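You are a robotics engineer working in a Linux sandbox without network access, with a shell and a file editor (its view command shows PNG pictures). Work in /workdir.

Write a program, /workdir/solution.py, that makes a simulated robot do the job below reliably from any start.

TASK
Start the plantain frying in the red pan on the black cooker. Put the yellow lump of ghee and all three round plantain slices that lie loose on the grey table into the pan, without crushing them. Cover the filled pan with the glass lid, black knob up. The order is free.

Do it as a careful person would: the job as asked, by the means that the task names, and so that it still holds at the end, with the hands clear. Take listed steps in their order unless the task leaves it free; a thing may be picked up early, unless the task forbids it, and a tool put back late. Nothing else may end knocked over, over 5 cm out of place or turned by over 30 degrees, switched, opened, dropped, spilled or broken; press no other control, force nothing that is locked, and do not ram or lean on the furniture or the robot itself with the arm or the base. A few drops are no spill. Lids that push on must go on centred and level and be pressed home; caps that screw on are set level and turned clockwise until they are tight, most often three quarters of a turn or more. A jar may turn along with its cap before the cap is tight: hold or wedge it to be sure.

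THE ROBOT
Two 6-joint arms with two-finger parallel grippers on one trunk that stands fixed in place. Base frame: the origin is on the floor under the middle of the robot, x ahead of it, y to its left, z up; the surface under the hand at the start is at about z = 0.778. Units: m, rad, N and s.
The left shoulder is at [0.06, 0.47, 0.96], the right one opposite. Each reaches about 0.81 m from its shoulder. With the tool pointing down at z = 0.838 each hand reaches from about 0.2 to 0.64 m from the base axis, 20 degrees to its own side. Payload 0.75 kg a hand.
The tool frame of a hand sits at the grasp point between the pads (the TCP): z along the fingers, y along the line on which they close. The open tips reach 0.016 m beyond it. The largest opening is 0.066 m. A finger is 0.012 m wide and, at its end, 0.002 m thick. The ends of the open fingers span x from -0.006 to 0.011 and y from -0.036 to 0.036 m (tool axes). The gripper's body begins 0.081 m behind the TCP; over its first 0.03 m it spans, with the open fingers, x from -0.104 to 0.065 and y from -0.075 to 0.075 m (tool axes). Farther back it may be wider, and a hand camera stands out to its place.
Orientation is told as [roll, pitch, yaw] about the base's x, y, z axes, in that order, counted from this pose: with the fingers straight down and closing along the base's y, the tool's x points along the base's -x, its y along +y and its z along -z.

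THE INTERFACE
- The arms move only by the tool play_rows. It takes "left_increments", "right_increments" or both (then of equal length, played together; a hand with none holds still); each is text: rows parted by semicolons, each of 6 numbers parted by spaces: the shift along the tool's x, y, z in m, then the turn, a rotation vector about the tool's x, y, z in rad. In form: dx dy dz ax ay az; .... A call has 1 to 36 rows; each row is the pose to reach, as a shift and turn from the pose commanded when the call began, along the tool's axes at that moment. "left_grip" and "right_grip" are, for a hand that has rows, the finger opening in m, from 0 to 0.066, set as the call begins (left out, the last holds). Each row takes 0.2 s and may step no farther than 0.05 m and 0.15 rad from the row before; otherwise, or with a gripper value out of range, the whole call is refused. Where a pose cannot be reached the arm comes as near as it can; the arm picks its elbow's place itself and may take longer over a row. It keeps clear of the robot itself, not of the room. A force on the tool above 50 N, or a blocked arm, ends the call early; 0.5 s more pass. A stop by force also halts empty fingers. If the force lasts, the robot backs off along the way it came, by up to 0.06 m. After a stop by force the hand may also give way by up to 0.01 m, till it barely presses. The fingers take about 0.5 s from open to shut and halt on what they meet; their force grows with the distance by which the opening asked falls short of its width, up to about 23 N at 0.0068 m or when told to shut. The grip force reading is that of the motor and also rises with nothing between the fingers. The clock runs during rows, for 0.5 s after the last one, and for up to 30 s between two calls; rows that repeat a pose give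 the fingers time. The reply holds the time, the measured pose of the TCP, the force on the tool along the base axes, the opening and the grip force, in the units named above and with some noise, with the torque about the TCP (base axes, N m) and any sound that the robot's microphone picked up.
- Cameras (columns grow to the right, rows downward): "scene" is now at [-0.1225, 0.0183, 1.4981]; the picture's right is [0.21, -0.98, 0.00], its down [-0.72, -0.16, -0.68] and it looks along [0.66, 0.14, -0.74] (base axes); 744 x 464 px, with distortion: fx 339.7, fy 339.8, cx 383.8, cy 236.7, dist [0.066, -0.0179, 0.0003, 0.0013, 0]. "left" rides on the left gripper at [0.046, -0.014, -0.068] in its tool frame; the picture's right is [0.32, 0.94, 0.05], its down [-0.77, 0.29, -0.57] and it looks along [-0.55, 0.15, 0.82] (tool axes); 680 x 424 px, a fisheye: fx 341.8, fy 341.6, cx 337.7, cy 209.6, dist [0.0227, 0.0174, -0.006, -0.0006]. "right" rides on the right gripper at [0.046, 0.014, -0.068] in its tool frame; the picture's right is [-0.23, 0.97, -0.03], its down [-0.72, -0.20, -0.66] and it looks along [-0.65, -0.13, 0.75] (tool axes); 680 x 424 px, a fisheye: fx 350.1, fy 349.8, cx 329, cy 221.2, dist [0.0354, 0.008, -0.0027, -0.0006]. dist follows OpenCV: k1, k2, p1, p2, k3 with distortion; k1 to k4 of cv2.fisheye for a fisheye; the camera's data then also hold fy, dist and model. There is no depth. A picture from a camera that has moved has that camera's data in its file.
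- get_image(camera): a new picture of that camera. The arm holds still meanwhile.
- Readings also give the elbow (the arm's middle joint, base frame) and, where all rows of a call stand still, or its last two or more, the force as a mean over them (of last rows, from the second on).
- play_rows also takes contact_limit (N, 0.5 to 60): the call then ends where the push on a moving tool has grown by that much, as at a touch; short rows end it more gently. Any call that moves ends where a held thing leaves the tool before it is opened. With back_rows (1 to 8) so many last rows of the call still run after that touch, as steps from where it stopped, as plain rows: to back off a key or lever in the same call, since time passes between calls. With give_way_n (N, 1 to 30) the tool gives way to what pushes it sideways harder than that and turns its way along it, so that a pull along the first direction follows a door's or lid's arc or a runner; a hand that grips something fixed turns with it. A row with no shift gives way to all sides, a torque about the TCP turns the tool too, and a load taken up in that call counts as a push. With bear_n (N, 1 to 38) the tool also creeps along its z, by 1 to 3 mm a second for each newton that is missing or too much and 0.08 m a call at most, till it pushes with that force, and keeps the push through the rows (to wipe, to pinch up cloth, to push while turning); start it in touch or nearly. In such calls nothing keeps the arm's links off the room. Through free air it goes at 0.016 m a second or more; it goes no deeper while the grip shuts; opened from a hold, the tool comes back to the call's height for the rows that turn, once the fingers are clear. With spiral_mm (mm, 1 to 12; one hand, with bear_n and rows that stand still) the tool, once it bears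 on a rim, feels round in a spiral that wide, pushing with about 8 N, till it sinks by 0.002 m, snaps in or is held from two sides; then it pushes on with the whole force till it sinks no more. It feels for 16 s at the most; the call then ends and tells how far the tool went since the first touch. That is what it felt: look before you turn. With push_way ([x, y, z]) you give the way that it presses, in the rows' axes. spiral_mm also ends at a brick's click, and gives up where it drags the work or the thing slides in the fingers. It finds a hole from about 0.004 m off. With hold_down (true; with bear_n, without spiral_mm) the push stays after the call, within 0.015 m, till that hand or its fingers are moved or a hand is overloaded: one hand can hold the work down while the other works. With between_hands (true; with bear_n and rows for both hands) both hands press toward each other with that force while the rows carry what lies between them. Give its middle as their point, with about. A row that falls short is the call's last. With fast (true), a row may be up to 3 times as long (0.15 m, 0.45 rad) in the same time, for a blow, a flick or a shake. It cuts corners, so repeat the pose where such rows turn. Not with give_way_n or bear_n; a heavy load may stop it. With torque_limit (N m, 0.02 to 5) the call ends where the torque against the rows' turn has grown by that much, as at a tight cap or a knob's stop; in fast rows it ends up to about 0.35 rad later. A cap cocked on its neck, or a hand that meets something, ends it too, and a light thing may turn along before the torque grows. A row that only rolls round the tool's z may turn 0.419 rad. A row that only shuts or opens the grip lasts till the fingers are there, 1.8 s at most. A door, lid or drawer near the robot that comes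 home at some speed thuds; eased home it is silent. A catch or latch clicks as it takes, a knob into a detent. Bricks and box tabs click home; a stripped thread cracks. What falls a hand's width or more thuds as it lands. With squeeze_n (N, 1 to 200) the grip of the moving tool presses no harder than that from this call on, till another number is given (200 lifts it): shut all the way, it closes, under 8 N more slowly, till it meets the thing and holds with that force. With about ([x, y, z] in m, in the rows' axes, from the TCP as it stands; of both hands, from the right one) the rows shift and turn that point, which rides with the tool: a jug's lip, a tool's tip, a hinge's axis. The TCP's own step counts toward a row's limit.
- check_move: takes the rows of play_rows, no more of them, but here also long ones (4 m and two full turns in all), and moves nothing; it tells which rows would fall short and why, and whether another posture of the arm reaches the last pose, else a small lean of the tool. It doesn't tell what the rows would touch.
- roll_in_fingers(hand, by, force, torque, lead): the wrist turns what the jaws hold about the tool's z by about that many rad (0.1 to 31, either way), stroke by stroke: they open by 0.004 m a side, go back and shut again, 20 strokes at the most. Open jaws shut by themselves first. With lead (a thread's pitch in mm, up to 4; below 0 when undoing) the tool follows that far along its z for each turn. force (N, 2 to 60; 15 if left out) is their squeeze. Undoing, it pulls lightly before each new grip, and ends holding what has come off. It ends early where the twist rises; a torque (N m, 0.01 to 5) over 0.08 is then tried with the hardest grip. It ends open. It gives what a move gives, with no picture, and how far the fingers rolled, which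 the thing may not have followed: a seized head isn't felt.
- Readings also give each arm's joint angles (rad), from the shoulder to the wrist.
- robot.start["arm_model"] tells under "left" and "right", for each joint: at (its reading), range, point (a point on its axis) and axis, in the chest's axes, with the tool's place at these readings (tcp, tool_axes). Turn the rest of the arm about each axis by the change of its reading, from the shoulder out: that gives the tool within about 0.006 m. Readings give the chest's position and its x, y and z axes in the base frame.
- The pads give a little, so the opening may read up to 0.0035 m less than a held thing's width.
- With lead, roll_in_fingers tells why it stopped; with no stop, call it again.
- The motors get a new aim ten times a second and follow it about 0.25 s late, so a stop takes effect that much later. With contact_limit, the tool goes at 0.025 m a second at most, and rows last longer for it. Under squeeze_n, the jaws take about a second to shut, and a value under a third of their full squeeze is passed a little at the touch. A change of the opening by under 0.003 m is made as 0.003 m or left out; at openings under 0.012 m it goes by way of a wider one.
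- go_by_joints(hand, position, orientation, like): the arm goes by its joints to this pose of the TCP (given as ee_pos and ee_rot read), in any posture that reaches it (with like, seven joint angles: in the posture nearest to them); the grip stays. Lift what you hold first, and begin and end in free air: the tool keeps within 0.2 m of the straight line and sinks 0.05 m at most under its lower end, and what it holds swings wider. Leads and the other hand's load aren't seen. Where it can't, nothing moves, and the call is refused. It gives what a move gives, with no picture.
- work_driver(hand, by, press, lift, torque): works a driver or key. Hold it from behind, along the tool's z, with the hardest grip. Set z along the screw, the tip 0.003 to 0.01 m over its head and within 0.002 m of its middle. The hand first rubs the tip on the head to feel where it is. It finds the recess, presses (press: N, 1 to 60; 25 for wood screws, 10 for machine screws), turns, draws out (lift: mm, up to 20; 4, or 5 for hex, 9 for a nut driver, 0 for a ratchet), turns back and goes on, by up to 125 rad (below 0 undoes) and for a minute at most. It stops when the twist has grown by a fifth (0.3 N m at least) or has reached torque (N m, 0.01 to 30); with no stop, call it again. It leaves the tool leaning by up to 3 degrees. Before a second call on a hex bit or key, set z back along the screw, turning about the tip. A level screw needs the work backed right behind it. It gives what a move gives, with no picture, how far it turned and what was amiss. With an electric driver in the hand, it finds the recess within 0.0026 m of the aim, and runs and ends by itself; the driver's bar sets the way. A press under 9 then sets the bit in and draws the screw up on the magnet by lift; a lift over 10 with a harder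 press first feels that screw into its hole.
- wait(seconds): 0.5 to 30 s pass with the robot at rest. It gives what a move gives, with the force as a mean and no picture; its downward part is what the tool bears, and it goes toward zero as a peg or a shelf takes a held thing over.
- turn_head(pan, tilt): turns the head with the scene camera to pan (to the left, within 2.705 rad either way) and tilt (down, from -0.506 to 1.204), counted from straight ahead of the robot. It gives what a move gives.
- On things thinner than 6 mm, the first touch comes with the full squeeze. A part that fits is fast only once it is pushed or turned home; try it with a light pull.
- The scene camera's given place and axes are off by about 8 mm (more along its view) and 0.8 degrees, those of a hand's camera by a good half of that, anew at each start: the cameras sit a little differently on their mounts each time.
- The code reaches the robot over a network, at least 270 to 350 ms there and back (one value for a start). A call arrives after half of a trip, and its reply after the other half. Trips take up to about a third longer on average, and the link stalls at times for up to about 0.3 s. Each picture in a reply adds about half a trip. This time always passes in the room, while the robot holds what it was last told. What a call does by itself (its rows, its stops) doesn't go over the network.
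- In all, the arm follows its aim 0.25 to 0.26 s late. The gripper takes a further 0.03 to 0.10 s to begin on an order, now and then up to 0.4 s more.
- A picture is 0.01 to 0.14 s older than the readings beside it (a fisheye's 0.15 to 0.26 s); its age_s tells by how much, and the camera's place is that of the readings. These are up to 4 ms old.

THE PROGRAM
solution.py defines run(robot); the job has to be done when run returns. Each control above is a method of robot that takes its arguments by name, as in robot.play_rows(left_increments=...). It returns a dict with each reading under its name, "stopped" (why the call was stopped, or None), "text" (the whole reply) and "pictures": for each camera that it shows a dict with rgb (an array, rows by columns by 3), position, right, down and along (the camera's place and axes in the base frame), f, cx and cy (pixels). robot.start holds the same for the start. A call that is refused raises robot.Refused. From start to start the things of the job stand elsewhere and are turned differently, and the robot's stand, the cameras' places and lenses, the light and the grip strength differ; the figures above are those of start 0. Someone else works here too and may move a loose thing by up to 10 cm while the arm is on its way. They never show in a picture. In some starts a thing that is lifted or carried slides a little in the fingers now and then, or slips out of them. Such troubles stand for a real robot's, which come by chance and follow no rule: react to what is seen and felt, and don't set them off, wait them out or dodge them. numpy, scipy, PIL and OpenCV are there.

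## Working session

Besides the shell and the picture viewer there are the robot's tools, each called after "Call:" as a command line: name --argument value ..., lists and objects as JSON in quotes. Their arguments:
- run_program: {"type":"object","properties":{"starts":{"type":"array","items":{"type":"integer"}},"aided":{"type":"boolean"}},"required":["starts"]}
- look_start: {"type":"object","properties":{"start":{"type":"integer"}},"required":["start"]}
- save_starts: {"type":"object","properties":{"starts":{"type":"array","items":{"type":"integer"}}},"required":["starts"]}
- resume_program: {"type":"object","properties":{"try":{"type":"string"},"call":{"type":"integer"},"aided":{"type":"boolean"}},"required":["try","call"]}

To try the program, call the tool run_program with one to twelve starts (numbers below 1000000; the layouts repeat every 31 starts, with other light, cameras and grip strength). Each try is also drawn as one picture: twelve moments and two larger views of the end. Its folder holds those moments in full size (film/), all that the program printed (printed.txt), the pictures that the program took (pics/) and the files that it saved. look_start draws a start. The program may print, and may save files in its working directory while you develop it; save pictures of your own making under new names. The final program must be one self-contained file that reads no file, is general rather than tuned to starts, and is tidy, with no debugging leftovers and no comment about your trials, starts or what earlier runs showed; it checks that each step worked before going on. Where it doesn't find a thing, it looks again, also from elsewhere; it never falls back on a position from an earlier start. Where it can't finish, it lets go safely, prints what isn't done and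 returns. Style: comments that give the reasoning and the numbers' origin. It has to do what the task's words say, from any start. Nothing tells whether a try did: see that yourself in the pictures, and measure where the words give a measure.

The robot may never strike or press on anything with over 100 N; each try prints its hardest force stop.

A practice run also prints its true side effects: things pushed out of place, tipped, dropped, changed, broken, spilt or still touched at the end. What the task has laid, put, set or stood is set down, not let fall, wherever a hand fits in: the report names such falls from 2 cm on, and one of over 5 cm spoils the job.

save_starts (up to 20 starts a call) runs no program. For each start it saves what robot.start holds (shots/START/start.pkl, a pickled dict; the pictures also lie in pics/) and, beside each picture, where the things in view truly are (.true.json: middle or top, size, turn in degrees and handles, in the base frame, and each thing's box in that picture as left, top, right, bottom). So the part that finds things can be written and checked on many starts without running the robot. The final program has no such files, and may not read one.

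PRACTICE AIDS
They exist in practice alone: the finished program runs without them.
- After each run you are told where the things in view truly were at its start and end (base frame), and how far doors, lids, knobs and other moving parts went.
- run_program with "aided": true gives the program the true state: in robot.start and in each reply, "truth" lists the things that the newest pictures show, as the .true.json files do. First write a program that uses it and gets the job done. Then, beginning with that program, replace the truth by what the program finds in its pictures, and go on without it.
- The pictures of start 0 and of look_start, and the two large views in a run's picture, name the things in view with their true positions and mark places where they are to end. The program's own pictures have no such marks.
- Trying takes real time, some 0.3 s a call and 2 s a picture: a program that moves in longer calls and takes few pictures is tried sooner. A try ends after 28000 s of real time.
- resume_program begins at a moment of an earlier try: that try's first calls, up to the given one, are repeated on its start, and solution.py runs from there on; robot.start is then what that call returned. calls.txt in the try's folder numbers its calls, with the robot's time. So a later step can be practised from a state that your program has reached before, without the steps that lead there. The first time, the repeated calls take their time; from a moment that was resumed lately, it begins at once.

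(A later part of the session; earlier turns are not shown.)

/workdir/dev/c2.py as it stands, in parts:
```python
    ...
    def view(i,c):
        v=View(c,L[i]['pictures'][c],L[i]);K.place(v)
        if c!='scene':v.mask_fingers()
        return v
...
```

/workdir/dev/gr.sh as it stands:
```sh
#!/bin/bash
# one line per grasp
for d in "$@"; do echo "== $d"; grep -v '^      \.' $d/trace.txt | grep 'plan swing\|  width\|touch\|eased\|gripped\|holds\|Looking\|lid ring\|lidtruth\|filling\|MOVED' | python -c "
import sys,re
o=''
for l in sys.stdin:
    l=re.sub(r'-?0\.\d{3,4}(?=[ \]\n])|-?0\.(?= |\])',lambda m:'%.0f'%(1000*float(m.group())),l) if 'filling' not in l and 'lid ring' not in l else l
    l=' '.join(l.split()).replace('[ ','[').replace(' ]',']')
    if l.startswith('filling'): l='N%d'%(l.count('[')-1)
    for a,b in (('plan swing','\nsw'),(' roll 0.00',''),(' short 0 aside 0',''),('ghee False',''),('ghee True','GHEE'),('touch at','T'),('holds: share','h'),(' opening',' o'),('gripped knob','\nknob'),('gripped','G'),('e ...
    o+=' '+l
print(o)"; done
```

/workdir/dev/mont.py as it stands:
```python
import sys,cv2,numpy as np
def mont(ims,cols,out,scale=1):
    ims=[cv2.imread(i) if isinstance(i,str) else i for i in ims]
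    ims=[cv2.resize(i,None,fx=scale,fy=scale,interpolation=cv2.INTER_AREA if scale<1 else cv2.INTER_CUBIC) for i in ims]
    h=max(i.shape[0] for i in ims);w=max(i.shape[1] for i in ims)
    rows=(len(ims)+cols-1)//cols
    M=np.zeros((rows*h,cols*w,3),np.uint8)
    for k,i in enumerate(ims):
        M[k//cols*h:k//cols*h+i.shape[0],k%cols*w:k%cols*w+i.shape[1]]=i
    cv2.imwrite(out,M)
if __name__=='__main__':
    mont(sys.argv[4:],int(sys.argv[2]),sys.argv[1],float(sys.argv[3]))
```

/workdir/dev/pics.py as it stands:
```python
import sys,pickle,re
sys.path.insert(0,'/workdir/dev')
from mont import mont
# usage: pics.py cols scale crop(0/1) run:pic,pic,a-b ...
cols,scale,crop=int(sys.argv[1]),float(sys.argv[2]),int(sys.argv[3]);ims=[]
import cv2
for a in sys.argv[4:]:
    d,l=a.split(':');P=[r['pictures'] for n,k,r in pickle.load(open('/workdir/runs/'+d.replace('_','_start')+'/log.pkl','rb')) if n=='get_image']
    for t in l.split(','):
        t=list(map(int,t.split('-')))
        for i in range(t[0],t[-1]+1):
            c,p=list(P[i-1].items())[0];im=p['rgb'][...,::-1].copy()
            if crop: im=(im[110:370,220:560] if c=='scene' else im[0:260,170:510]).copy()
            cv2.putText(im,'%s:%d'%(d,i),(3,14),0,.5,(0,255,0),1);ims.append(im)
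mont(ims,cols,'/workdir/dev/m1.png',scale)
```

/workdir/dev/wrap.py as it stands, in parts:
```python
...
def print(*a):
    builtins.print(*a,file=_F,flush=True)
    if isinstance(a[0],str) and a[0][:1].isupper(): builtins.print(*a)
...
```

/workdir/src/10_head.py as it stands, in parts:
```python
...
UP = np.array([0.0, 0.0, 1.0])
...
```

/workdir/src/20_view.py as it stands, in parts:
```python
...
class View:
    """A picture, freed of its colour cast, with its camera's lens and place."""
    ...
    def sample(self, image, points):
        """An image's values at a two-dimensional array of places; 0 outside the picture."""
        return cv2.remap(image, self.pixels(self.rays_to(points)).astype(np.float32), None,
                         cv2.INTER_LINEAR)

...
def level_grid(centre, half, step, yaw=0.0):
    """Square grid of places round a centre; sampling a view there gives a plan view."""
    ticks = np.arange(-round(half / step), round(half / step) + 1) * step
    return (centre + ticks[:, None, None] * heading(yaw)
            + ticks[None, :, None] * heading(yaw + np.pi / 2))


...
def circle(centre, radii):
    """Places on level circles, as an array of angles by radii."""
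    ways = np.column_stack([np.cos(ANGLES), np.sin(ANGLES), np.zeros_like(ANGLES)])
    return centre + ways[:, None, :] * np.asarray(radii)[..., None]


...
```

Call:
run_program --starts '[0,1,2,5,4,6,14,16]' --aided true

```text
start 0: the program ran to its end; ended at 325 s after 209 calls; force stops 0; side effects: none; picture: runs/014_start0/film.png
truly, at the start (base frame, m): ghee lump middle [0.621, -0.208, 0.786]; red kadai pan middle [0.397, 0.009, 0.883], turned -179.0 degrees; plantain slice middle [0.618, -0.288, 0.783]; plantain slice middle [0.593, -0.358, 0.784]; plantain slice middle [0.676, -0.249, 0.783]; glass pan lid middle [0.409, 0.426, 0.808], turned -154.0 degrees; lock key middle [0.298, -0.19, 0.837], slid to -0.0 (shut 0.0, open 0.001); timer key middle [0.323, -0.192, 0.837], slid to -0.0 (shut 0.0, open 0.001); down key middle [0.346, -0.193, 0.837], slid to -0.0 (shut 0.0, open 0.001); induction cooker middle [0.405, -0.039, 0.808], turned -2.0 degrees; up key middle [0.46, -0.198, 0.837], slid to -0.0 (shut 0.0, open 0.001); menu key middle [0.484, -0.199, 0.837], slid to -0.0 (shut 0.0, open 0.001)
truly, at the end (base frame, m): red kadai pan middle [0.397, 0.008, 0.883], turned 180.0 degrees; glass pan lid middle [0.397, 0.01, 0.93], turned 119.0 degrees; induction cooker cord middle [0.433, 0.419, 0.804]; socket switch middle [0.42, 0.776, 0.968], turned to 8.0 degrees (shut -8.0, open 8.0); induction cooker plug middle [0.494, 0.771, 0.968], turned -2.0 degrees; timer key middle [0.323, -0.192, 0.837], slid to -0.0 (shut 0.0, open 0.001); down key middle [0.346, -0.193, 0.837], slid to -0.0 (shut 0.0, open 0.001)
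truly, parts that move: lock key slides from 0 (shut) to 1 (open) mm: -0 at the start, -0 to -0 on the way, -0 at the end; timer key slides from 0 (shut) to 1 (open) mm: -0 at the start, -0 to -0 on the way, -0 at the end; down key slides from 0 (shut) to 1 (open) mm: -0 at the start, -0 to -0 on the way, -0 at the end; up key slides from 0 (shut) to 1 (open) mm: -0 at the start, -0 to -0 on the way, -0 at the end; menu key slides from 0 (shut) to 1 (open) mm: -0 at the start, -0 to -0 on the way, -0 at the end; power key slides from 0 (shut) to 1 (open) mm: -0 at the start, -0 to -0 on the way, -0 at the end; socket switch turns from -8 (shut) to 8 (open) degrees: 8 at the start, 8 to 8 on the way, 8 at the end
Looking again: a piece of food is no longer where it was.
Looking again: the right arm halted: stopped in row 1 (right hand): the held thing left the tool; the commanded pose is now the measured one.
Missing 0

start 1: the program ran to its end; ended at 280 s after 181 calls; force stops 0; side effects: none; picture: runs/014_start1/film.png
truly, at the start (base frame, m): ghee lump middle [0.637, -0.2, 0.797]; red kadai pan middle [0.383, -0.04, 0.894], turned 4.0 degrees; plantain slice middle [0.638, -0.279, 0.794]; plantain slice middle [0.616, -0.351, 0.795]; plantain slice middle [0.694, -0.237, 0.794]; glass pan lid middle [0.497, 0.324, 0.819], turned 77.0 degrees; lock key middle [0.313, -0.199, 0.848], slid to -0.0 (shut 0.0, open 0.001); timer key middle [0.338, -0.198, 0.848], slid to -0.0 (shut 0.0, open 0.001); down key middle [0.361, -0.198, 0.848], slid to -0.0 (shut 0.0, open 0.001); up key middle [0.475, -0.197, 0.848], slid to -0.0 (shut 0.0, open 0.001); menu key middle [0.499, -0.197, 0.848], slid to -0.0 (shut 0.0, open 0.001); induction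 cooker middle [0.412, -0.042, 0.819], turned 1.0 degrees; power key middle [0.525, -0.197, 0.848], slid to -0.0 (shut 0.0, open 0.001)
truly, at the end (base frame, m): red kadai pan middle [0.383, -0.04, 0.894], turned 4.0 degrees; glass pan lid middle [0.393, -0.039, 0.944], turned 81.0 degrees; induction cooker cord middle [0.337, 0.42, 0.816]; socket switch middle [0.384, 0.773, 0.979], turned to 8.0 degrees (shut -8.0, open 8.0); induction cooker plug middle [0.458, 0.772, 0.979], turned 1.0 degrees; lock key middle [0.313, -0.199, 0.848], slid to -0.0 (shut 0.0, open 0.001); timer key middle [0.338, -0.198, 0.848], slid to -0.0 (shut 0.0, open 0.001); down key middle [0.361, -0.198, 0.848], slid to -0.0 (shut 0.0, open 0.001)
truly, parts that move: lock key slides from 0 (shut) to 1 (open) mm: -0 at the start, -0 to -0 on the way, -0 at the end; timer key slides from 0 (shut) to 1 (open) mm: -0 at the start, -0 to -0 on the way, -0 at the end; down key slides from 0 (shut) to 1 (open) mm: -0 at the start, -0 to -0 on the way, -0 at the end; up key slides from 0 (shut) to 1 (open) mm: -0 at the start, -0 to -0 on the way, -0 at the end; menu key slides from 0 (shut) to 1 (open) mm: -0 at the start, -0 to -0 on the way, -0 at the end; power key slides from 0 (shut) to 1 (open) mm: -0 at the start, -0 to -0 on the way, -0 at the end; socket switch turns from -8 (shut) to 8 (open) degrees: 8 at the start, 8 to 8 on the way, 8 at the end
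Missing 0

start 2: the program ran to its end; ended at 293 s after 189 calls; force stops 0; side effects: none; picture: runs/014_start2/film.png
truly, at the start (base frame, m): ghee lump middle [0.621, -0.127, 0.795]; red kadai pan middle [0.383, 0.035, 0.892], turned -33.0 degrees; plantain slice middle [0.625, -0.207, 0.792]; plantain slice middle [0.606, -0.279, 0.793]; plantain slice middle [0.68, -0.162, 0.792]; glass pan lid middle [0.342, 0.489, 0.817], turned 108.0 degrees; lock key middle [0.297, -0.139, 0.846], slid to -0.0 (shut 0.0, open 0.001); timer key middle [0.322, -0.138, 0.846], slid to -0.0 (shut 0.0, open 0.001); down key middle [0.345, -0.137, 0.846], slid to -0.0 (shut 0.0, open 0.001); up key middle [0.459, -0.131, 0.846], slid to -0.0 (shut 0.0, open 0.001); induction cooker middle [0.39, 0.021, 0.817], turned 3.0 degrees; menu key middle [0.483, -0.13, 0.846], slid to -0.0 (shut 0.0, open 0.001); power key middle [0.509, -0.129, 0.846], slid to -0.0 (shut 0.0, open 0.001)
truly, at the end (base frame, m): red kadai pan middle [0.383, 0.035, 0.892], turned -33.0 degrees; glass pan lid middle [0.381, 0.034, 0.939], turned 51.0 degrees; induction cooker cord middle [0.367, 0.478, 0.812]
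truly, parts that move: lock key slides from 0 (shut) to 1 (open) mm: -0 at the start, -0 to -0 on the way, -0 at the end; timer key slides from 0 (shut) to 1 (open) mm: -0 at the start, -0 to -0 on the way, -0 at the end; down key slides from 0 (shut) to 1 (open) mm: -0 at the start, -0 to -0 on the way, -0 at the end; up key slides from 0 (shut) to 1 (open) mm: -0 at the start, -0 to -0 on the way, -0 at the end; menu key slides from 0 (shut) to 1 (open) mm: -0 at the start, -0 to -0 on the way, -0 at the end; power key slides from 0 (shut) to 1 (open) mm: -0 at the start, -0 to -0 on the way, -0 at the end; socket switch turns from -8 (shut) to 8 (open) degrees: 8 at the start, 8 to 8 on the way, 8 at the end; kitchen scale tare button slides from 0 (shut) to 2 (open) mm: -0 at the start, -0 to -0 on the way, -0 at the end
Missing 0

start 5: the program ran to its end; ended at 329 s after 215 calls; force stops 0; side effects: none; picture: runs/014_start5/film.png
truly, at the start (base frame, m): ghee lump middle [0.638, -0.208, 0.78]; red kadai pan middle [0.403, -0.011, 0.877], turned -14.0 degrees; plantain slice middle [0.638, -0.288, 0.776]; plantain slice middle [0.616, -0.359, 0.778]; plantain slice middle [0.695, -0.246, 0.776]; glass pan lid middle [0.485, 0.448, 0.802], turned -159.0 degrees; lock key middle [0.314, -0.204, 0.83], slid to -0.0 (shut 0.0, open 0.001); timer key middle [0.339, -0.204, 0.83], slid to -0.0 (shut 0.0, open 0.001); down key middle [0.362, -0.204, 0.83], slid to -0.0 (shut 0.0, open 0.001); induction cooker middle [0.415, -0.048, 0.801], turned 0.0 degrees; up key middle [0.476, -0.204, 0.83], slid to -0.0 (shut 0.0, open 0.001)
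truly, at the end (base frame, m): red kadai pan middle [0.403, -0.011, 0.877], turned -14.0 degrees; glass pan lid middle [0.404, -0.012, 0.923], turned 109.0 degrees; socket switch middle [0.394, 0.767, 0.961], turned to 8.0 degrees (shut -8.0, open 8.0); induction cooker plug middle [0.468, 0.765, 0.961], turned 0.0 degrees; induction cooker cord middle [0.48, 0.41, 0.797]; lock key middle [0.314, -0.204, 0.83], slid to -0.0 (shut 0.0, open 0.001); timer key middle [0.339, -0.204, 0.83], slid to -0.0 (shut 0.0, open 0.001); down key middle [0.362, -0.204, 0.83], slid to -0.0 (shut 0.0, open 0.001)
truly, parts that move: lock key slides from 0 (shut) to 1 (open) mm: -0 at the start, -0 to -0 on the way, -0 at the end; timer key slides from 0 (shut) to 1 (open) mm: -0 at the start, -0 to -0 on the way, -0 at the end; down key slides from 0 (shut) to 1 (open) mm: -0 at the start, -0 to -0 on the way, -0 at the end; up key slides from 0 (shut) to 1 (open) mm: -0 at the start, -0 to -0 on the way, -0 at the end; socket switch turns from -8 (shut) to 8 (open) degrees: 8 at the start, 8 to 8 on the way, 8 at the end; power key slides from 0 (shut) to 1 (open) mm: -0 at the start, -0 to -0 on the way, -0 at the end; menu key slides from 0 (shut) to 1 (open) mm: -0 at the start, -0 to -0 on the way, -0 at the end; kitchen scale tare button slides from 0 (shut) to 2 (open) mm: -0 at the start, -0 to -0 on the way, -0 at the end
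Looking again: the right arm halted: stopped in row 1 (right hand): the held thing left the tool; the commanded pose is now the measured one.
Looking again: the right arm halted: stopped in row 6 (right hand): the held thing left the tool; the commanded pose is now the measured one.
Missing 0

start 4: the program ran to its end; ended at 326 s after 204 calls; force stops 0; side effects: none; picture: runs/014_start4/film.png
truly, at the start (base frame, m): ghee lump middle [0.648, -0.18, 0.785]; red kadai pan middle [0.404, 0.034, 0.882], turned 96.0 degrees; plantain slice middle [0.651, -0.26, 0.781]; plantain slice middle [0.63, -0.331, 0.783]; plantain slice middle [0.706, -0.217, 0.781]; glass pan lid middle [0.427, 0.484, 0.806], turned 172.0 degrees; lock key middle [0.324, -0.184, 0.835], slid to -0.0 (shut 0.0, open 0.001); timer key middle [0.349, -0.184, 0.835], slid to -0.0 (shut 0.0, open 0.001); down key middle [0.372, -0.183, 0.835], slid to -0.0 (shut 0.0, open 0.001); induction cooker middle [0.421, -0.026, 0.806], turned 1.0 degrees; menu key middle [0.51, -0.18, 0.835], slid to -0.0 (shut 0.0, open 0.001)
truly, at the end (base frame, m): red kadai pan middle [0.404, 0.034, 0.882], turned 96.0 degrees; plantain slice middle [0.448, 0.035, 0.845]; plantain slice middle [0.379, -0.007, 0.847]; plantain slice middle [0.402, 0.076, 0.846]; glass pan lid middle [0.419, 0.484, 0.806], turned 173.0 degrees; induction cooker cord middle [0.434, 0.437, 0.805]; socket switch middle [0.379, 0.789, 0.966], turned to 8.0 degrees (shut -8.0, open 8.0); induction cooker plug middle [0.453, 0.789, 0.966], turned 1.0 degrees
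truly, parts that move: lock key slides from 0 (shut) to 1 (open) mm: -0 at the start, -0 to -0 on the way, -0 at the end; timer key slides from 0 (shut) to 1 (open) mm: -0 at the start, -0 to -0 on the way, -0 at the end; down key slides from 0 (shut) to 1 (open) mm: -0 at the start, -0 to -0 on the way, -0 at the end; menu key slides from 0 (shut) to 1 (open) mm: -0 at the start, -0 to -0 on the way, -0 at the end; socket switch turns from -8 (shut) to 8 (open) degrees: 8 at the start, 8 to 8 on the way, 8 at the end; up key slides from 0 (shut) to 1 (open) mm: -0 at the start, -0 to -0 on the way, -0 at the end; power key slides from 0 (shut) to 1 (open) mm: -0 at the start, -0 to -0 on the way, -0 at the end; kitchen scale tare button slides from 0 (shut) to 2 (open) mm: -0 at the start, -0 to -0 on the way, -0 at the end
Looking again: the right arm halted: stopped in row 6 (right hand): the held thing left the tool; the commanded pose is now the measured one.
Looking again: the left arm halted: stopped in row 8 (left hand): the held thing left the tool; the commanded pose is now the measured one.
Missing 0

start 6: the program ran to its end; ended at 338 s after 217 calls; force stops 0; side effects: none; picture: runs/014_start6/film.png
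truly, at the start (base frame, m): ghee lump middle [0.684, -0.192, 0.786]; red kadai pan middle [0.468, -0.017, 0.883], turned 30.0 degrees; plantain slice middle [0.68, -0.272, 0.782]; plantain slice middle [0.654, -0.341, 0.784]; plantain slice middle [0.739, -0.234, 0.782]; glass pan lid middle [0.571, 0.426, 0.808], turned 30.0 degrees; lock key middle [0.361, -0.169, 0.836], slid to -0.0 (shut 0.0, open 0.001); timer key middle [0.386, -0.171, 0.836], slid to -0.0 (shut 0.0, open 0.001); down key middle [0.409, -0.172, 0.836], slid to -0.0 (shut 0.0, open 0.001); induction cooker middle [0.471, -0.02, 0.807], turned -3.0 degrees
truly, at the end (base frame, m): red kadai pan middle [0.468, -0.017, 0.883], turned 30.0 degrees; glass pan lid middle [0.461, -0.012, 0.933], turned -67.0 degrees
truly, parts that move: lock key slides from 0 (shut) to 1 (open) mm: -0 at the start, -0 to -0 on the way, -0 at the end; timer key slides from 0 (shut) to 1 (open) mm: -0 at the start, -0 to -0 on the way, -0 at the end; down key slides from 0 (shut) to 1 (open) mm: -0 at the start, -0 to -0 on the way, -0 at the end; up key slides from 0 (shut) to 1 (open) mm: -0 at the start, -0 to -0 on the way, -0 at the end; menu key slides from 0 (shut) to 1 (open) mm: -0 at the start, -0 to -0 on the way, -0 at the end; power key slides from 0 (shut) to 1 (open) mm: -0 at the start, -0 to -0 on the way, -0 at the end; socket switch turns from -8 (shut) to 8 (open) degrees: 8 at the start, 8 to 8 on the way, 8 at the end; kitchen scale tare button slides from 0 (shut) to 2 (open) mm: -0 at the start, -0 to -0 on the way, -0 at the end
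Looking again: the lid was not found.
Missing 0

start 14: the program ran to its end; ended at 408 s after 259 calls; force stops 0; side effects: none; picture: runs/014_start14/film.png
truly, at the start (base frame, m): ghee lump middle [0.713, -0.159, 0.789]; red kadai pan middle [0.49, -0.024, 0.886], turned -107.0 degrees; plantain slice middle [0.72, -0.239, 0.785]; plantain slice middle [0.703, -0.311, 0.787]; plantain slice middle [0.773, -0.193, 0.786]; glass pan lid middle [0.488, 0.45, 0.811], turned -54.0 degrees; lock key middle [0.39, -0.182, 0.839], slid to -0.0 (shut 0.0, open 0.001); timer key middle [0.415, -0.18, 0.839], slid to -0.0 (shut 0.0, open 0.001); down key middle [0.437, -0.178, 0.839], slid to -0.0 (shut 0.0, open 0.001); induction cooker middle [0.477, -0.019, 0.81], turned 5.0 degrees
truly, at the end (base frame, m): ghee lump middle [0.713, -0.159, 0.789]; red kadai pan middle [0.5, -0.01, 0.886], turned -106.0 degrees; plantain slice middle [0.72, -0.239, 0.785]; plantain slice middle [0.773, -0.193, 0.786]; glass pan lid middle [0.498, -0.017, 0.936], turned -149.0 degrees; socket switch middle [0.389, 0.792, 0.97], turned to 8.0 degrees (shut -8.0, open 8.0); induction cooker cord middle [0.495, 0.441, 0.805]; lock key middle [0.39, -0.182, 0.839], slid to -0.0 (shut 0.0, open 0.001); induction cooker plug middle [0.463, 0.796, 0.97], turned 5.0 degrees; timer key middle [0.415, -0.18, 0.839], slid to -0.0 (shut 0.0, open 0.001); down key middle [0.437, -0.178, 0.839], slid to -0.0 (shut 0.0, open 0.001)
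truly, parts that move: lock key slides from 0 (shut) to 1 (open) mm: -0 at the start, -0 to -0 on the way, -0 at the end; timer key slides from 0 (shut) to 1 (open) mm: -0 at the start, -0 to -0 on the way, -0 at the end; down key slides from 0 (shut) to 1 (open) mm: -0 at the start, -0 to -0 on the way, -0 at the end; socket switch turns from -8 (shut) to 8 (open) degrees: 8 at the start, 8 to 8 on the way, 8 at the end; up key slides from 0 (shut) to 1 (open) mm: -0 at the start, -0 to -0 on the way, -0 at the end; menu key slides from 0 (shut) to 1 (open) mm: -0 at the start, -0 to -0 on the way, -0 at the end; power key slides from 0 (shut) to 1 (open) mm: -0 at the start, -0 to -0 on the way, -0 at the end; kitchen scale tare button slides from 0 (shut) to 2 (open) mm: -0 at the start, -0 to -0 on the way, -0 at the end
Looking again: a piece of food is no longer where it was.
Looking again: a piece of food is no longer where it was.
Looking again: a piece of food is no longer where it was.
Looking again: a piece of food is no longer where it was.
Looking again: a piece of food is no longer where it was.
Looking again: a piece of food is no longer where it was.
Looking again: a piece of food is no longer where it was.
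Looking again: a piece of food is no longer where it was.
Looking again: the lid was not found.
Missing 3

start 16: the program ran to its end; ended at 422 s after 260 calls; force stops 0; side effects: none; picture: runs/014_start16/film.png
truly, at the start (base frame, m): ghee lump middle [0.656, -0.071, 0.782]; red kadai pan middle [0.427, 0.022, 0.879], turned -144.0 degrees; plantain slice middle [0.665, -0.15, 0.778]; plantain slice middle [0.649, -0.223, 0.78]; plantain slice middle [0.717, -0.103, 0.778]; glass pan lid middle [0.435, 0.533, 0.804], turned 174.0 degrees; lock key middle [0.334, -0.099, 0.832], slid to -0.0 (shut 0.0, open 0.001); timer key middle [0.358, -0.097, 0.832], slid to -0.0 (shut 0.0, open 0.001); down key middle [0.381, -0.094, 0.832], slid to -0.0 (shut 0.0, open 0.001); induction cooker middle [0.419, 0.066, 0.803], turned 6.0 degrees
truly, at the end (base frame, m): ghee lump middle [0.656, -0.071, 0.782]; red kadai pan middle [0.427, 0.022, 0.879], turned -144.0 degrees; glass pan lid middle [0.426, 0.021, 0.925], turned 73.0 degrees; induction cooker cord middle [0.436, 0.523, 0.799]
truly, parts that move: lock key slides from 0 (shut) to 1 (open) mm: -0 at the start, -0 to -0 on the way, -0 at the end; timer key slides from 0 (shut) to 1 (open) mm: -0 at the start, -0 to -0 on the way, -0 at the end; down key slides from 0 (shut) to 1 (open) mm: -0 at the start, -0 to -0 on the way, -0 at the end; up key slides from 0 (shut) to 1 (open) mm: -0 at the start, -0 to -0 on the way, -0 at the end; menu key slides from 0 (shut) to 1 (open) mm: -0 at the start, -0 to -0 on the way, -0 at the end; power key slides from 0 (shut) to 1 (open) mm: -0 at the start, -0 to -0 on the way, -0 at the end; kitchen scale tare button slides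 from 0 (shut) to 2 (open) mm: -0 at the start, -0 to -0 on the way, -0 at the end; socket switch turns from -8 (shut) to 8 (open) degrees: 8 at the start, 8 to 8 on the way, 8 at the end
Looking again: the fingers missed a piece of food.
Looking again: the right arm halted: stopped in row 6 (right hand): the held thing left the tool; the commanded pose is now the measured one.
Looking again: the hand has no room at [ 0.67 -0.07  0.78].
Looking again: the hand has no room at [ 0.67 -0.07  0.78].
Looking again: the hand has no room at [ 0.67 -0.07  0.78].
Looking again: the hand has no room at [ 0.67 -0.07  0.78].
Looking again: the hand has no room at [ 0.67 -0.07  0.78].
Looking again: the hand has no room at [ 0.67 -0.07  0.78].
Missing 1
```

```bash
cd /workdir
dev/gr.sh runs/014_start{0,1,2,5,4,6,14,16} | grep -v '^knob\|^ N0$' | cut -c1-300
```

```text
== runs/014_start0
 N0 
sw -0.00 lean 0.14 w 39 w 38  T [1 -0 9] b 4.9 T [-1 0 -0] b 4.4 E [-1 1 0] b -0.4 h 1.00 o 66 G [0 0 1] o 34 b -0.0 h 0.98 o 34 h 1.00 o 34 N1 
sw -0.00 lean 0.32 w 40 w 40  T [-1 0 1] b 5.9 E [-0 -0 0] b -0.6 h 1.00 o 66 G [0 -2 1] o 34 b 0.1 h 0.96 o 34 h 0.98 o 34 N2 
sw -0.00 lean 0.53 w 36 w 36  T [0 -0 1] b 5.6 E [3 0 1] b -1.5 h 1.00 o 66 G [5 1 4] o 28 b 0.1 h 0.82 o 28 h 0.90 o 28 N3 
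sw 0.90 lean 0.60 w 42 Looking again: a piece of food is no longer where it was. N3 
sw 0.90 lean 0.63 w 41 w 40 GHEE T [-0 -1 -1] b 4.6 E [2 1 1] b -1.3 h 1.00 o 66 Looking again: the right arm halted: stopped in row 1 (right hand): the held thing left the tool; the commanded pose is now the measured one. h 0.90 o 30 h 0.96 o 30 N7 
== runs/014_start1
 N0 
sw -0.00 lean 0.25 w 40 w 40  T [-0 1 0] b 4.2 E [-0 1 -0] b -1.2 h 1.00 o 66 G [-0 -0 0] o 34 b 0.0 h 1.00 o 34 h 1.00 o 34 N1 
sw -0.00 lean 0.32 w 39 w 41  T [-0 -0 1] b 5.1 E [1 0 1] b -0.5 h 1.00 o 66 G [2 2 2] o 36 b 0.7 h 1.00 o 33 h 1.00 o 33 N2 
sw -0.00 lean 0.56 w 36 w 37  T [2 2 2] b 4.5 E [3 2 1] b -0.8 h 1.00 o 66 G [4 0 1] o 31 b -0.5 h 1.00 o 31 h 1.00 o 31 N3 
sw 0.96 lean 0.67 w 41 w 42 GHEE T [-1 0 1] b 4.7 E [-1 1 1] b -0.6 h 1.00 o 66 G [-1 1 2] o 31 b -0.7 h 1.00 o 31 h 1.00 o 31 N4 
== runs/014_start2
 N0 
sw -0.00 lean 0.32 w 40 w 40  T [-1 0 0] b 5.5 E [1 2 1] b -0.7 h 1.00 o 66 G [2 1 0] o 34 b -0.1 h 1.00 o 34 h 1.00 o 34 N1 
sw 0.18 lean 0.56 w 40 w 42  T [1 0 1] b 5.5 E [1 0 0] b -0.0 h 0.94 o 66 G [1 0 0] o 34 b -0.0 h 1.00 o 34 h 1.00 o 34 N2 
sw -0.00 lean 0.56 w 38 w 37  T [0 -0 1] b 5.0 E [1 0 0] b -0.7 h 1.00 o 66 G [1 -2 0] o 32 b 0.4 h 1.00 o 31 h 1.00 o 31 N3 
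sw 0.84 lean 0.74 w 42 w 43 GHEE T [-0 -0 -0] b 5.1 E [1 1 0] b -0.1 h 1.00 o 66 G [1 2 0] o 34 b -0.1 h 1.00 o 34 h 1.00 o 34 N5 
== runs/014_start5
 N0 
sw -0.00 lean 0.28 w 39 w 40  T [0 -0 3] b 4.8 E [2 -1 0] b -0.9 h 1.00 o 66 G [2 -2 0] o 34 b -0.2 h 1.00 o 34 Looking again: the right arm halted: stopped in row 1 (right hand): the held thing left the tool; the commanded pose is now the measured one. h 1.00 o 32 N1 N1 
sw -0.00 lean 0.32 w 40 w 41  T [1 -1 0] b 6.3 E [2 -2 1] b 0.1 h 1.00 o 66 G [4 -1 1] o 34 b -0.5 h 1.00 o 34 h 1.00 o 34 N2 
sw -0.00 lean 0.56 w 37 w 37  T [-1 -0 2] b 4.5 E [0 -0 0] b -0.1 h 1.00 o 66 G [2 -4 0] o 32 b 0.3 Looking again: the right arm halted: stopped in row 6 (right hand): the held thing left the tool; the commanded pose is now the measured one. h 1.00 o 28 h 0.98 o 28 N3 N3 
sw 0.90 lean 0.74 w 41 w 42 GHEE T [1 -0 -2] b 4.4 E [3 1 2] b -0.2 h 1.00 o 66 G [4 2 3] o 31 b -0.6 h 0.98 o 31 h 1.00 o 31 N6 
== runs/014_start4
 N0 
sw -0.00 lean 0.32 w 39 w 39  T [-0 -0 -2] b 3.6 E [-3 0 -0] b -1.5 h 1.00 o 66 G [-3 3 -0] o 35 b -0.1 h 1.00 o 34 h 1.00 o 34 N1 
sw -0.00 lean 0.35 w 40 w 40  T [2 1 -0] b 4.1 E [4 1 1] b -1.7 h 1.00 o 66 G [4 1 2] o 34 b -0.0 h 1.00 o 34 h 1.00 o 34 N2 
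sw -0.00 lean 0.56 w 36 w 36  T [0 -1 0] b 5.5 E [1 -0 1] b -0.4 h 1.00 o 66 G [2 0 2] o 32 b -0.3 Looking again: the right arm halted: stopped in row 6 (right hand): the held thing left the tool; the commanded pose is now the measured one. h 1.00 o 26 h 1.00 o 26 N3 N3 
sw 0.90 lean 0.77 w 42 w 42 GHEE T [0 1 -0] b 4.3 E [1 2 1] b -1.7 h 1.00 o 66 G [0 3 1] o 31 b -1.8 h 1.00 o 30 h 1.00 o 30 N6 
== runs/014_start6
 N0 
sw -0.00 lean 0.42 w 39 w 38  T [1 1 -3] b 3.9 E [-2 1 0] b -2.1 h 0.96 o 66 G [-2 1 0] o 60 b -2.0 G [-2 1 0] o 47 b -3.4 G [-2 0 0] o 34 b -0.7 h 0.96 o 34 h 1.00 o 34 N1 
sw 0.18 lean 0.70 w 40 w 41  T [-1 2 0] b 5.5 E [-1 1 0] b -0.0 h 0.96 o 66 G [-0 0 0] o 34 b -0.2 h 0.98 o 34 h 1.00 o 34 N2 
sw -0.00 lean 0.70 roll 0.07 w 37 w 37  T [1 -1 -0] b 6.2 E [1 -1 0] b 0.3 h 0.96 o 66 G [1 -2 0] o 32 b 0.5 h 0.98 o 31 h 0.96 o 31 N3 
sw 0.78 lean 0.84 w 41 w 42 GHEE T [-0 0 -0] b 6.0 E [0 0 0] b 0.1 h 1.00 o 66 G [0 0 0] o 64 b -0.5 G [0 0 0] o 64 b -1.4 G [1 0 1] o 53 b -2.1 G [1 0 2] o 34 b -0.0 h 1.00 o 33 h 1.00 o 33 N6 
== runs/014_start14
 N0 
sw -0.00 lean 0.74 w 40 Looking again: a piece of food is no longer where it was. N0 
sw -0.00 lean 0.70 w 39 w 36  T [1 -0 -7] b 4.6 E [-1 -1 1] b -0.5 h 1.00 o 66 G [1 -1 5] o 34 b 0.2 G [1 -1 5] o 34 b -1.8 G [1 -1 4] o 34 b -3.7 G [1 -0 4] o 34 b -3.7 h 1.00 o 34 h 0.96 o 34 N1 
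sw 0.24 lean 0.77 w 39 Looking again: a piece of food is no longer where it was. N1 
sw 0.30 lean 0.74 w 39 Looking again: a piece of food is no longer where it was. N1 
sw 0.30 lean 0.74 w 39 Looking again: a piece of food is no longer where it was. N1 
sw 0.30 lean 0.74 w 39 Looking again: a piece of food is no longer where it was. N1 
sw 0.30 lean 0.74 w 40 Looking again: a piece of food is no longer where it was. N1 
sw 0.30 lean 0.77 w 39 Looking again: a piece of food is no longer where it was. N1 
sw 0.30 lean 0.77 w 39 Looking again: a piece of food is no longer where it was. 
== runs/014_start16
 N0 
sw -0.00 lean 0.63 w 40 w 40  T [1 1 -1] b 4.8 E [3 0 2] b -0.8 h 0.98 o 66 G [3 1 2] o 34 b -0.0 h 1.00 o 34 h 1.00 o 34 N1 
sw 0.18 lean 0.77 w 39 w 41  T [0 0 0] b 6.7 E [1 0 0] b 0.0 h 1.00 o 66 G [2 1 1] o 34 b -0.2 h 0.94 o 34 h 0.86 o 34 N2 
sw -0.00 lean 0.88 roll 0.14 short 12 aside 0 w 37 w 38  T [1 -1 1] b 6.8 E [1 -2 1] b 0.6 h 0.86 o 66 G [3 -2 3] o 27 b 0.7 h 0.31 o 27 Looking again: the fingers missed a piece of food. N2 
sw -0.00 lean 0.81 roll 0.14 w 37 w 37  T [-1 1 1] b 5.8 E [-0 1 1] b -0.3 h 0.92 o 66 G [-1 2 0] o 30 b -0.2 Looking again: the right arm halted: stopped in row 6 (right hand): the held thing left the tool; the commanded pose is now the measured one. h 0.98 o 28 h 0.90 o 28 N3 N3 Looking again: the
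```

```bash
cd /workdir && for s in 0 14; do grep -B4 'no longer' runs/014_start$s/trace.txt | grep '\[pic' | head -3; done; dev/gr.sh runs/014_start{0,1,2,5,4,6,14,16} | grep '^knob' | sed 's/ tilt / t/g; s/ foot [0-9.]*//g; s/0\.0\([0-9][0-9]\)\([0-9]\)/\1.\2/g' | cut -c1-700; grep -c . runs/014_start14/trace.txt; python - <<'E'
import pickle
L=pickle.load(open('/workdir/runs/014_start14/log.pkl','rb'));last=None;n=0
for i,(nm,k,r) in enumerate(L):
    n+=nm=='get_image'
    for t in r.get('truth') or []:
        if t['name']=='red kadai pan' and t['centre']!=last: last=t['centre'];print(i,'pic',n,last)
print(n)
E
```

```text
  [pic 31 call 127 right]
  [pic 8 call 25 right]
  [pic 20 call 82 right]
  [pic 25 call 102 right]
knob [-0 -1 -1] 41 [-2 0 -14] lid touch [1 -0 6] b 3.7 R 51 [-00.4 -04.3 0.] 0.958 = [-1 -3 0.05] t2 R 51 [-02.3 -04.3 0.] 0.955 = [-1 -3 0.05] t2 R 48 [00.3 -02.9 0.] 0.954 = [1 -1 0.05] t2 R 49 [01.2 -03.2 0.] 0.960 = [1 -1 0.05] t2 R 50 [-00.5 02.2 0.] 0.959 = [1 2 47] t1 R 48 [-03.4 02.1 0.] 0.953 = [1 2 47] t1 R 54 [-01.5 01.2 0.] 0.961 = [0 2 47] t0
knob [1 1 1] 41 [-0 -0 -12] lid touch [2 1 14] b 4.6 R 31 [06.4 00.3 0.] 0.955 = [7 0 56] t10 R 31 [04.1 00.9 0.] 0.952 = [7 0 56] t10 R 57 [04.4 00.7 0.] 0.937 = [0.01 1 0.05] t3
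knob [0 -0 -1] 41 [0 0 -14] lid touch [-0 -1 4] b 3.6 R 65 [02.3 -05.3 0.] 0.970 = [0 -5 51] t2 R 65 [00.4 -05.4 0.] 0.968 = [0 -5 51] t2 R 65 [00.1 -01.2 0.] 0.968 = [-2 -1 0.05] t1 R 63 [-0.003 -01.3 0.] 0.961 = [-2 -1 0.05] t1 R 65 [-04.6 -00.8 0.] 0.955 = [-2 -1 47] t0
knob [0 -0 1] 41 [-0 0 -12] lid touch [0 -0 -1] b 3.5 R 60 [02.8 01.5 0.] 0.975 = [-1 2 49] t1 R 62 [-02.7 01.9 0.] 0.955 = [-1 2 49] t1 R 58 [-00.9 -00.8 0.] 0.962 = [1 -1 46] t0 R 58 [-03.2 -00.8 0.] 0.959 = [1 -1 46] t0 R 62 [-00.4 -00.9 0.] 0.962 = [1 -1 46] t0
knob [1 -0 1] 41 [0 0 -12] Looking again: the left arm halted: stopped in row 8 (left hand): the held thing left the tool; the commanded pose is now the measured one. R 62 [-04.4 00.1 0.] 0.985 = [15 0.45 -76] t0-0.06
knob [1 1 -1] 39 [-1 0 -15] lid touch [0 -1 -6] b 4.3 R 36 [-0.007 05.2 0.] 0.954 = [-7 5 0.05] t3 R 35 [-10.7 05.3 0.] 0.948 = [-7 5 0.05] t3 R 34 [-03.3 0.005 0.] 0.967 = [-7 5 0.05] t3 Looking again: the lid was not found. R 43 [-04.3 05.2 0.] 0.963 = [-7 5 0.05] t3
knob [1 1 -1] 41 [-0 0 -15] lid touch [-1 -1 5] b 4.1 R 69 [01.3 -10.5 0.] 0.965 = [-1 -0.01 51] t2 R 66 [-01.8 -10.1 0.] 0.960 = [-1 -0.01 51] t2 R 68 [-00.1 -06.2 0.] 0.964 = [-2 -6 0.05] t2 R 67 [-03.4 -06.1 0.] 0.958 = [-2 -6 0.05] t2 R 63 [00.1 -04.5 0.] 0.966 = [-3 -7 0.05] t3 R 63 [-03.1 -04.5 0.] 0.960 = [-3 -7 0.05] t3 R 69 [00.4 -03.2 0.] 0.964 = [-2 -6 0.05] t3 R 70 [-03.6 -03.1 0.] 0.955 = [-2 -6 0.05] t3 R 69 [-0. -02.4 0.] 0.961 = [-2 -6 0.05] t3 R 68 [-03.3 -02.3 0.] 0.955 = [-2 -6 0.05] t3 R 71 [09.2 07.4 0.] 0.956 = [-2 -7 0.05] t2 PAN MOVED Looking again: the lid was not found. R 71 [-07.2 00.1 0.] 0.966 = [-2 -7 0.05] t2
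knob [-0 -1 -0] 41 [-2 0 -13] lid touch [0 -2 10] b 2.9 R 85 [09.7 03.5 0.] 0.975 = [5 3 52] t0 R 84 [06.7 03.4 0.] 0.969 = [5 3 52] t0 R 89 [03.7 03.1 0.] 0.977 = [1 2 49] t1 R 88 [00.9 02.9 0.] 0.972 = [1 2 49] t1 R 85 [-01.3 -00.8 0.] 0.969 = [-2 -1 48] t1 R 85 [-03.9 -00.9 0.] 0.965 = [-2 -1 48] t1 R 82 [-02.3 -00.8 0.] 0.966 = [-1 -1 46] t0
418
0 pic 0 [0.49, -0.024, 0.886]
236 pic 57 [0.49, -0.022, 0.886]
238 pic 58 [0.49, -0.021, 0.886]
240 pic 59 [0.49, -0.02, 0.886]
242 pic 60 [0.5, -0.01, 0.886]
66
```

```bash
cd /workdir && cat > dev/f2.py <<'E'
import sys,pickle,glob
src=''.join(open(f).read() for f in sorted(glob.glob('/workdir/src/*.py')))
exec('\n'.join(l for l in src.split('\n') if not l.endswith('#dbg')))
np.set_printoptions(precision=1,suppress=True,linewidth=200)
def find_band(view, guess, span, R=0.119):
    step = 0.001
    grid = level_grid(guess, span + R + 0.02, step)
    disc = cv2.getStructuringElement(cv2.MORPH_ELLIPSE, (23, 23))
    narrow = cv2.morphologyEx(view.sample(view.rgb[..., 2].copy(), grid), cv2.MORPH_TOPHAT, disc)
    best=(-1,)
    for r in R*np.array([.98,.99,1,1.01,1.02]):
        distance = np.linalg.norm(level_grid(np.zeros(3), r + 0.01, step), axis=2)
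        band = np.exp(-0.5 * ((distance - r) / 0.003) ** 2)
        score = cv2.filter2D(np.minimum(narrow, 0.6), -1, band / band.sum())
        score *= np.linalg.norm(grid - guess, axis=2) <= span
        top = np.maximum(score - 0.95 * score.max(), 0)
        if score.max()>best[0]: best=(score.max(),np.tensordot(top,grid,2)/top.sum(),r)
    return best
def red(view,g):
    grid=level_grid(g-.025*UP,.25,.002)
    r,gg,b=cv2.split(view.sample(view.rgb,grid))
    m=cv2.morphologyEx(((r>1.8*gg)&(r>.2)).astype(np.uint8),cv2.MORPH_OPEN,np.ones((4,4),np.uint8))>0
    return grid[m].mean(axis=0),m.sum()
for d in sorted(glob.glob('/workdir/runs/01[2-4]_*')):
    L=pickle.load(open(f'{d}/log.pkl','rb'));ref=None;out=[];bare=[]
    for n,k,r in L:
        if n!='get_image' or k['camera']!='scene':continue
        T={t['name']:t for t in r['truth']}
        if 'glass pan lid' not in T or 'red kadai pan' not in T: continue
        l,p=T['glass pan lid'],T['red kadai pan'];o=np.array(l['centre'])-p['centre']
        z=p['foot_top_z'][0]+.065;g=np.array([*p['centre'][:2],z])
        if np.hypot(*o[:2])>.25: last=r;g0=g;continue
        if o[2]>.057: continue
        if ref is None:
            v=View('scene',last['pictures']['scene'],last);ref=find_band(v,g,.05);r0=red(v,ref[1])
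        v=View('scene',r['pictures']['scene'],r)
        s,c,R=find_band(v,ref[1]+(.005+o[2]-.047)*UP,.05);r1=red(v,ref[1])
        out.append(' '.join(map(str,['true',1000*(o-[0,0,.047]),l['tilt'],'err',1000*(c-ref[1]-o-g+g0)[:2],'r %.3f s %.2f'%(R/ref[2],s),'red',1000*(r1[0]-r0[0]-g+g0)[:2],'%.2f'%(r1[1]/r0[1])])))
    if ref is None: v=View('scene',last['pictures']['scene'],last);ref=find_band(v,g0,.05)
    print(d[-11:],'bare %.2f r %.4f'%(ref[0],ref[2]))
    for o in (out[:1]+out[-2:]): print('  ',o)
E
python dev/f2.py
```

```text
/012_start0 bare 0.28 r 0.1214
   true [-2. -2.  3.] 2 err [-0.5 -1.8] r 0.990 s 0.38 red [-2.4  1.3] 0.93
   true [-2. -2.  3.] 2 err [-0.5 -1.8] r 0.990 s 0.38 red [-2.4  1.3] 0.93
   true [-1. -3.  3.] 2 err [-0.8 -1. ] r 0.990 s 0.40 red [-1.9  2.3] 0.95
/012_start2 bare 0.31 r 0.1202
   true [-2. -3.  4.] 1 err [-0.9 -0.4] r 0.990 s 0.33 red [-0.6  3.6] 0.97
   true [-2. -3.  4.] 1 err [-0.9 -0.4] r 0.990 s 0.33 red [-0.6  3.6] 0.97
   true [-2. -3.  3.] 2 err [-0.3 -0.1] r 0.990 s 0.33 red [-1.1  2.9] 0.94
/012_start3 bare 0.26 r 0.1190
   true [ 6. 12.  9.] 2 err [-1.8 -0.6] r 0.980 s 0.30 red [-0.9 -3.8] 0.95
   true [ 6. 12.  9.] 2 err [-1.8 -0.6] r 0.980 s 0.30 red [-0.9 -3.8] 0.95
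   true [4. 9. 3.] 3 err [-1.3  2.6] r 0.990 s 0.31 red [-1.9 -8.8] 0.89
/013_start0 bare 0.29 r 0.1214
   true [ 0.  2. 10.] 3 err [-4.1  0.6] r 0.980 s 0.36 red [-0.9  0.1] 0.95
   true [ 0. -1.  0.] 0 err [-0.9  0.2] r 0.990 s 0.38 red [-0.1 -5.2] 0.89
   true [ 0. -1.  0.] 0 err [-0.8  0.2] r 0.990 s 0.40 red [-0.5 -4.9] 0.89
/013_start1 bare 0.26 r 0.1214
/013_start2 bare 0.30 r 0.1202
   true [ 1. -1. 10.] 2 err [-0.3  1.3] r 1.000 s 0.28 red [ 1.1 -2.2] 1.01
   true [ 1. -1. -0.] 0 err [-1.3  1. ] r 0.990 s 0.30 red [ 0.4 -5.4] 0.94
   true [ 1. -1. -0.] 0 err [-0.8  0.9] r 0.990 s 0.31 red [ 1.3 -6.3] 0.97
/013_start5 bare 0.27 r 0.1178
   true [-1.  0.  8.] 3 err [-1.9  0.5] r 0.990 s 0.32 red [-0.3  2.1] 1.01
   true [ 1. -2. -1.] 0 err [-0.8  0.6] r 0.990 s 0.35 red [-0.4 -3.6] 0.91
   true [ 1. -2. -1.] 0 err [-0.4  0.6] r 0.990 s 0.34 red [ 0.8 -5.1] 0.90
/013_start7 bare 0.25 r 0.1214
   true [-1.  0.  8.] 3 err [-3.5  0.7] r 0.980 s 0.27 red [2.1 0.8] 0.95
   true [0. 0. 0.] 0 err [-3.3  0.4] r 0.980 s 0.26 red [0.3 1.6] 0.80
   true [0. 0. 0.] 0 err [-2.8  0.1] r 0.980 s 0.28 red [-2.9 -1.8] 0.82
/014_start0 bare 0.28 r 0.1214
   true [-1. -3.  3.] 2 err [-1.3  0. ] r 0.990 s 0.36 red [-1.7  1.5] 0.92
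   true [1. 2. 0.] 1 err [-1.1  0.6] r 0.990 s 0.36 red [-0.3 -9. ] 0.92
   true [0. 2. 0.] 0 err [-1.2 -0. ] r 0.990 s 0.39 red [-0.5 -9.1] 0.88
/014_start1 bare 0.26 r 0.1214
   true [7. 0. 9.] 10 err [-2.4  1.4] r 1.000 s 0.21 red [-1.1  0.4] 0.96
   true [7. 0. 9.] 10 err [-2.4  1.4] r 1.000 s 0.21 red [-1.1  0.4] 0.96
   true [10.  1.  3.] 3 err [-0.6  0.8] r 1.000 s 0.27 red [-1.4  2.2] 1.00
014_start14 bare 0.24 r 0.1202
   true [ -1. -10.   4.] 2 err [-2.6 -0.6] r 0.990 s 0.27 red [-5.4 13.4] 0.91
   true [-2. -7.  3.] 2 err [-0.4  0.5] r 0.990 s 0.27 red [-0.3 -7.8] 1.04
   true [-2. -7.  3.] 2 err [-0.4  0.5] r 0.990 s 0.27 red [-0.2 -6.8] 1.04
014_start16 bare 0.28 r 0.1214
   true [5. 3. 5.] 0 err [-1.   0.4] r 0.990 s 0.32 red [-0.5 -2.7] 0.99
   true [-2. -1.  1.] 1 err [-0.9  0.8] r 0.990 s 0.31 red [-3.8  1.9] 0.85
   true [-1. -1. -1.] 0 err [-0.7  0.6] r 0.990 s 0.32 red [-4.2  1.4] 0.80
/014_start2 bare 0.30 r 0.1202
   true [ 0. -5.  4.] 2 err [-1.8 -0.4] r 0.990 s 0.29 red [-0.3  0.7] 0.97
   true [-2. -1.  3.] 1 err [-1.  -0.9] r 0.990 s 0.29 red [-0.6 -1.9] 0.96
   true [-2. -1. -0.] 0 err [-0.5  0.2] r 0.990 s 0.31 red [-0.1 -3.2] 0.86
/014_start4 bare 0.25 r 0.1166
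/014_start5 bare 0.28 r 0.1178
   true [-1.  2.  2.] 1 err [-1.  -0.3] r 0.990 s 0.32 red [-0.4 -0.6] 0.98
   true [ 1. -1. -1.] 0 err [-0.7  0.2] r 0.990 s 0.33 red [-0.6 -5.1] 0.93
   true [ 1. -1. -1.] 0 err [-0.5  0.1] r 0.990 s 0.34 red [-0.9 -4. ] 0.92
/014_start6 bare 0.24 r 0.1166
   true [-7.  5.  3.] 3 err [-0.5  0.5] r 1.000 s 0.29 red [-3.  -7.5] 0.77
   true [-7.  5.  3.] 3 err [0.7 0.3] r 1.000 s 0.30 red [-3.3 -6.7] 0.78
   true [-7.  5.  3.] 3 err [0.9 0.3] r 1.000 s 0.31 red [  0.3 -10.2] 0.81
```

```bash
cd /workdir && for s in 1 4; do grep -A7 'gripped knob' runs/014_start$s/trace.txt | sed 's/  */ /g' | cut -c1-170; done; python - <<'E'
import pickle,glob,numpy as np
src=''.join(open(f).read() for f in sorted(glob.glob('/workdir/src/*.py')))
exec('\n'.join(l for l in src.split('\n') if not l.endswith('#dbg')))
for d in sorted(glob.glob('/workdir/runs/01[3-4]_*')):
    L=pickle.load(open(f'{d}/log.pkl','rb'));b=[];c=[]
    for n,k,r in L:
        if n!='get_image' or k['camera']!='scene':continue
        T={t['name']:t for t in r['truth']}
        if 'glass pan lid' not in T or 'red kadai pan' not in T: continue
        l,p=T['glass pan lid'],T['red kadai pan'];o=np.array(l['centre'])-p['centre']
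        v=View('scene',r['pictures']['scene'],r);g=np.array([*p['centre'][:2],p['foot_top_z'][0]+.065])
        m=np.median(v.sample(v.grey,circle(g,np.linspace(.07,.1,6))))
        (b if np.hypot(*o[:2])>.25 else c).append(m)
    print(d[-10:],'bare %.2f-%.2f last %.2f'%(min(b),max(b),b[-1]),'covered %.2f-%.2f last %.2f'%(min(c),max(c),c[-1]) if c else '')
E
n1=$(grep -A1 'gripped knob' runs/014_start1/trace.txt | grep -o 'pic [0-9]*' | cut -c5-); n4=$(grep -A1 'gripped knob' runs/014_start4/trace.txt | grep -o 'pic [0-9]*' | cut -c5-); python dev/pics.py 3 0.7 0 014_0:31 014_14:8,20 014_1:$n1,$((n1+1)) 014_4:$n4
```

```text
 gripped knob [0.0006 0.0009 0.0011] 0.0411 [-0.0005 -0. -0.0118]
 [pic 42 call 170 left]
 . 260.4 l 15 cmd [0.4968 0.3279 1.0694] err [ 1.5 2. -28.9] [0.7 3.6 0.2] b -5.4 w 0.0409 28.9 q [0.089, 0.159, 0.0, 1.543, 0.56, 1.23, -1.11] None
 . 266.2 l 25 cmd [ 0.3831 -0.0287 1.0681] err [ 0.3 3. -14.3] [ 1.6 0.9 -0.2] b 0.6 w 0.0406 27.8 q [0.991, 0.457, 0.0, 1.047, 0.005, 1.073, 0.021] None
 . 267.9 l 4 cmd [ 0.3865 -0.0339 1.0188] err [-0.5 3. -9.6] [ 1.3 0.7 -0.2] b 1.5 w 0.0406 27.8 q [0.993, 0.476, 0.0, 1.168, 0.003, 0.929, 0.023] None
 . 269.1 l 2 cmd [ 0.3873 -0.0374 0.9951] err [ 0.7 3.5 -9. ] [ 0.8 0.4 -0.1] b 1.4 w 0.0406 27.6 q [0.993, 0.513, 0.0, 1.176, 0.003, 0.904, 0.024] None
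 . 270.2 l 1 cmd [ 0.3861 -0.038 0.9854] err [ 2.3 4.6 -1.1] [0. 0.1 0.5] b 4.6 w 0.0406 27.5 q [0.993, 0.518, 0.0, 1.173, 0.0, 0.909, 0.033] None
 lid touch [0.0017 0.0009 0.0145] b 4.6
 gripped knob [ 0.0009 -0.0003 0.0012] 0.041 [ 0.0003 0. -0.0121]
 [pic 50 call 198 left]
 . 318.4 l 15 cmd [0.4261 0.4833 1.0552] err [ -0.6 3. -134.7] [0.4 2.8 1.2] b 0.3 w 0.0 25.6 q [0.016, 0.009, 0.0, 2.066, -0.145, 0.869, 0.592] stopped in row 8 (left ha
Looking again: the left arm halted: stopped in row 8 (left hand): the held thing left the tool; the commanded pose is now the measured one.
 . 319.9 l 1 cmd [0.4255 0.4863 0.9205] err [0. 0. 0.1] [0. 0. 0.] b 0.5 w 0.0659 0.0 q [0.016, 0.009, 0.0, 2.066, -0.145, 0.869, 0.592] None
 . 321.6 l 4 cmd [0.4251 0.4848 1.0208] err [ -0.9 0.2 -12. ] [0.1 1.2 0.4] b -3.2 w 0.0659 0.0 q [0.014, -0.086, 0.0, 1.859, -0.11, 1.187, 0.532] None
 . 324.1 l 8 cmd [0.2998 0.4384 1.2177] err [ 1.7 -0.2 -5.2] [0.3 0.4 0.3] b -1.9 w 0.0659 0.1 q [0.103, -0.29, 0.0, 1.347, 0.037, 2.03, 0.124] None
 [pic 51 call 204 scene]
013_start0 bare 0.24-0.35 last 0.35 covered 0.54-0.60 last 0.59
013_start1 bare 0.24-0.33 last 0.33 
013_start2 bare 0.32-0.47 last 0.47 covered 0.48-0.52 last 0.50
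013_start5 bare 0.26-0.30 last 0.30 covered 0.46-0.50 last 0.48
013_start7 bare 0.24-0.32 last 0.32 covered 0.42-0.47 last 0.45
014_start0 bare 0.24-0.28 last 0.28 covered 0.57-0.60 last 0.59
014_start1 bare 0.24-0.39 last 0.39 covered 0.48-0.49 last 0.49
14_start14 bare 0.27-0.30 last 0.28 covered 0.40-0.44 last 0.44
14_start16 bare 0.25-0.26 last 0.25 covered 0.42-0.44 last 0.44
014_start2 bare 0.32-0.45 last 0.45 covered 0.49-0.52 last 0.52
014_start4 bare 0.29-0.37 last 0.37 
014_start5 bare 0.27-0.37 last 0.37 covered 0.51-0.52 last 0.52
014_start6 bare 0.30-0.36 last 0.36 covered 0.61-0.64 last 0.62
```

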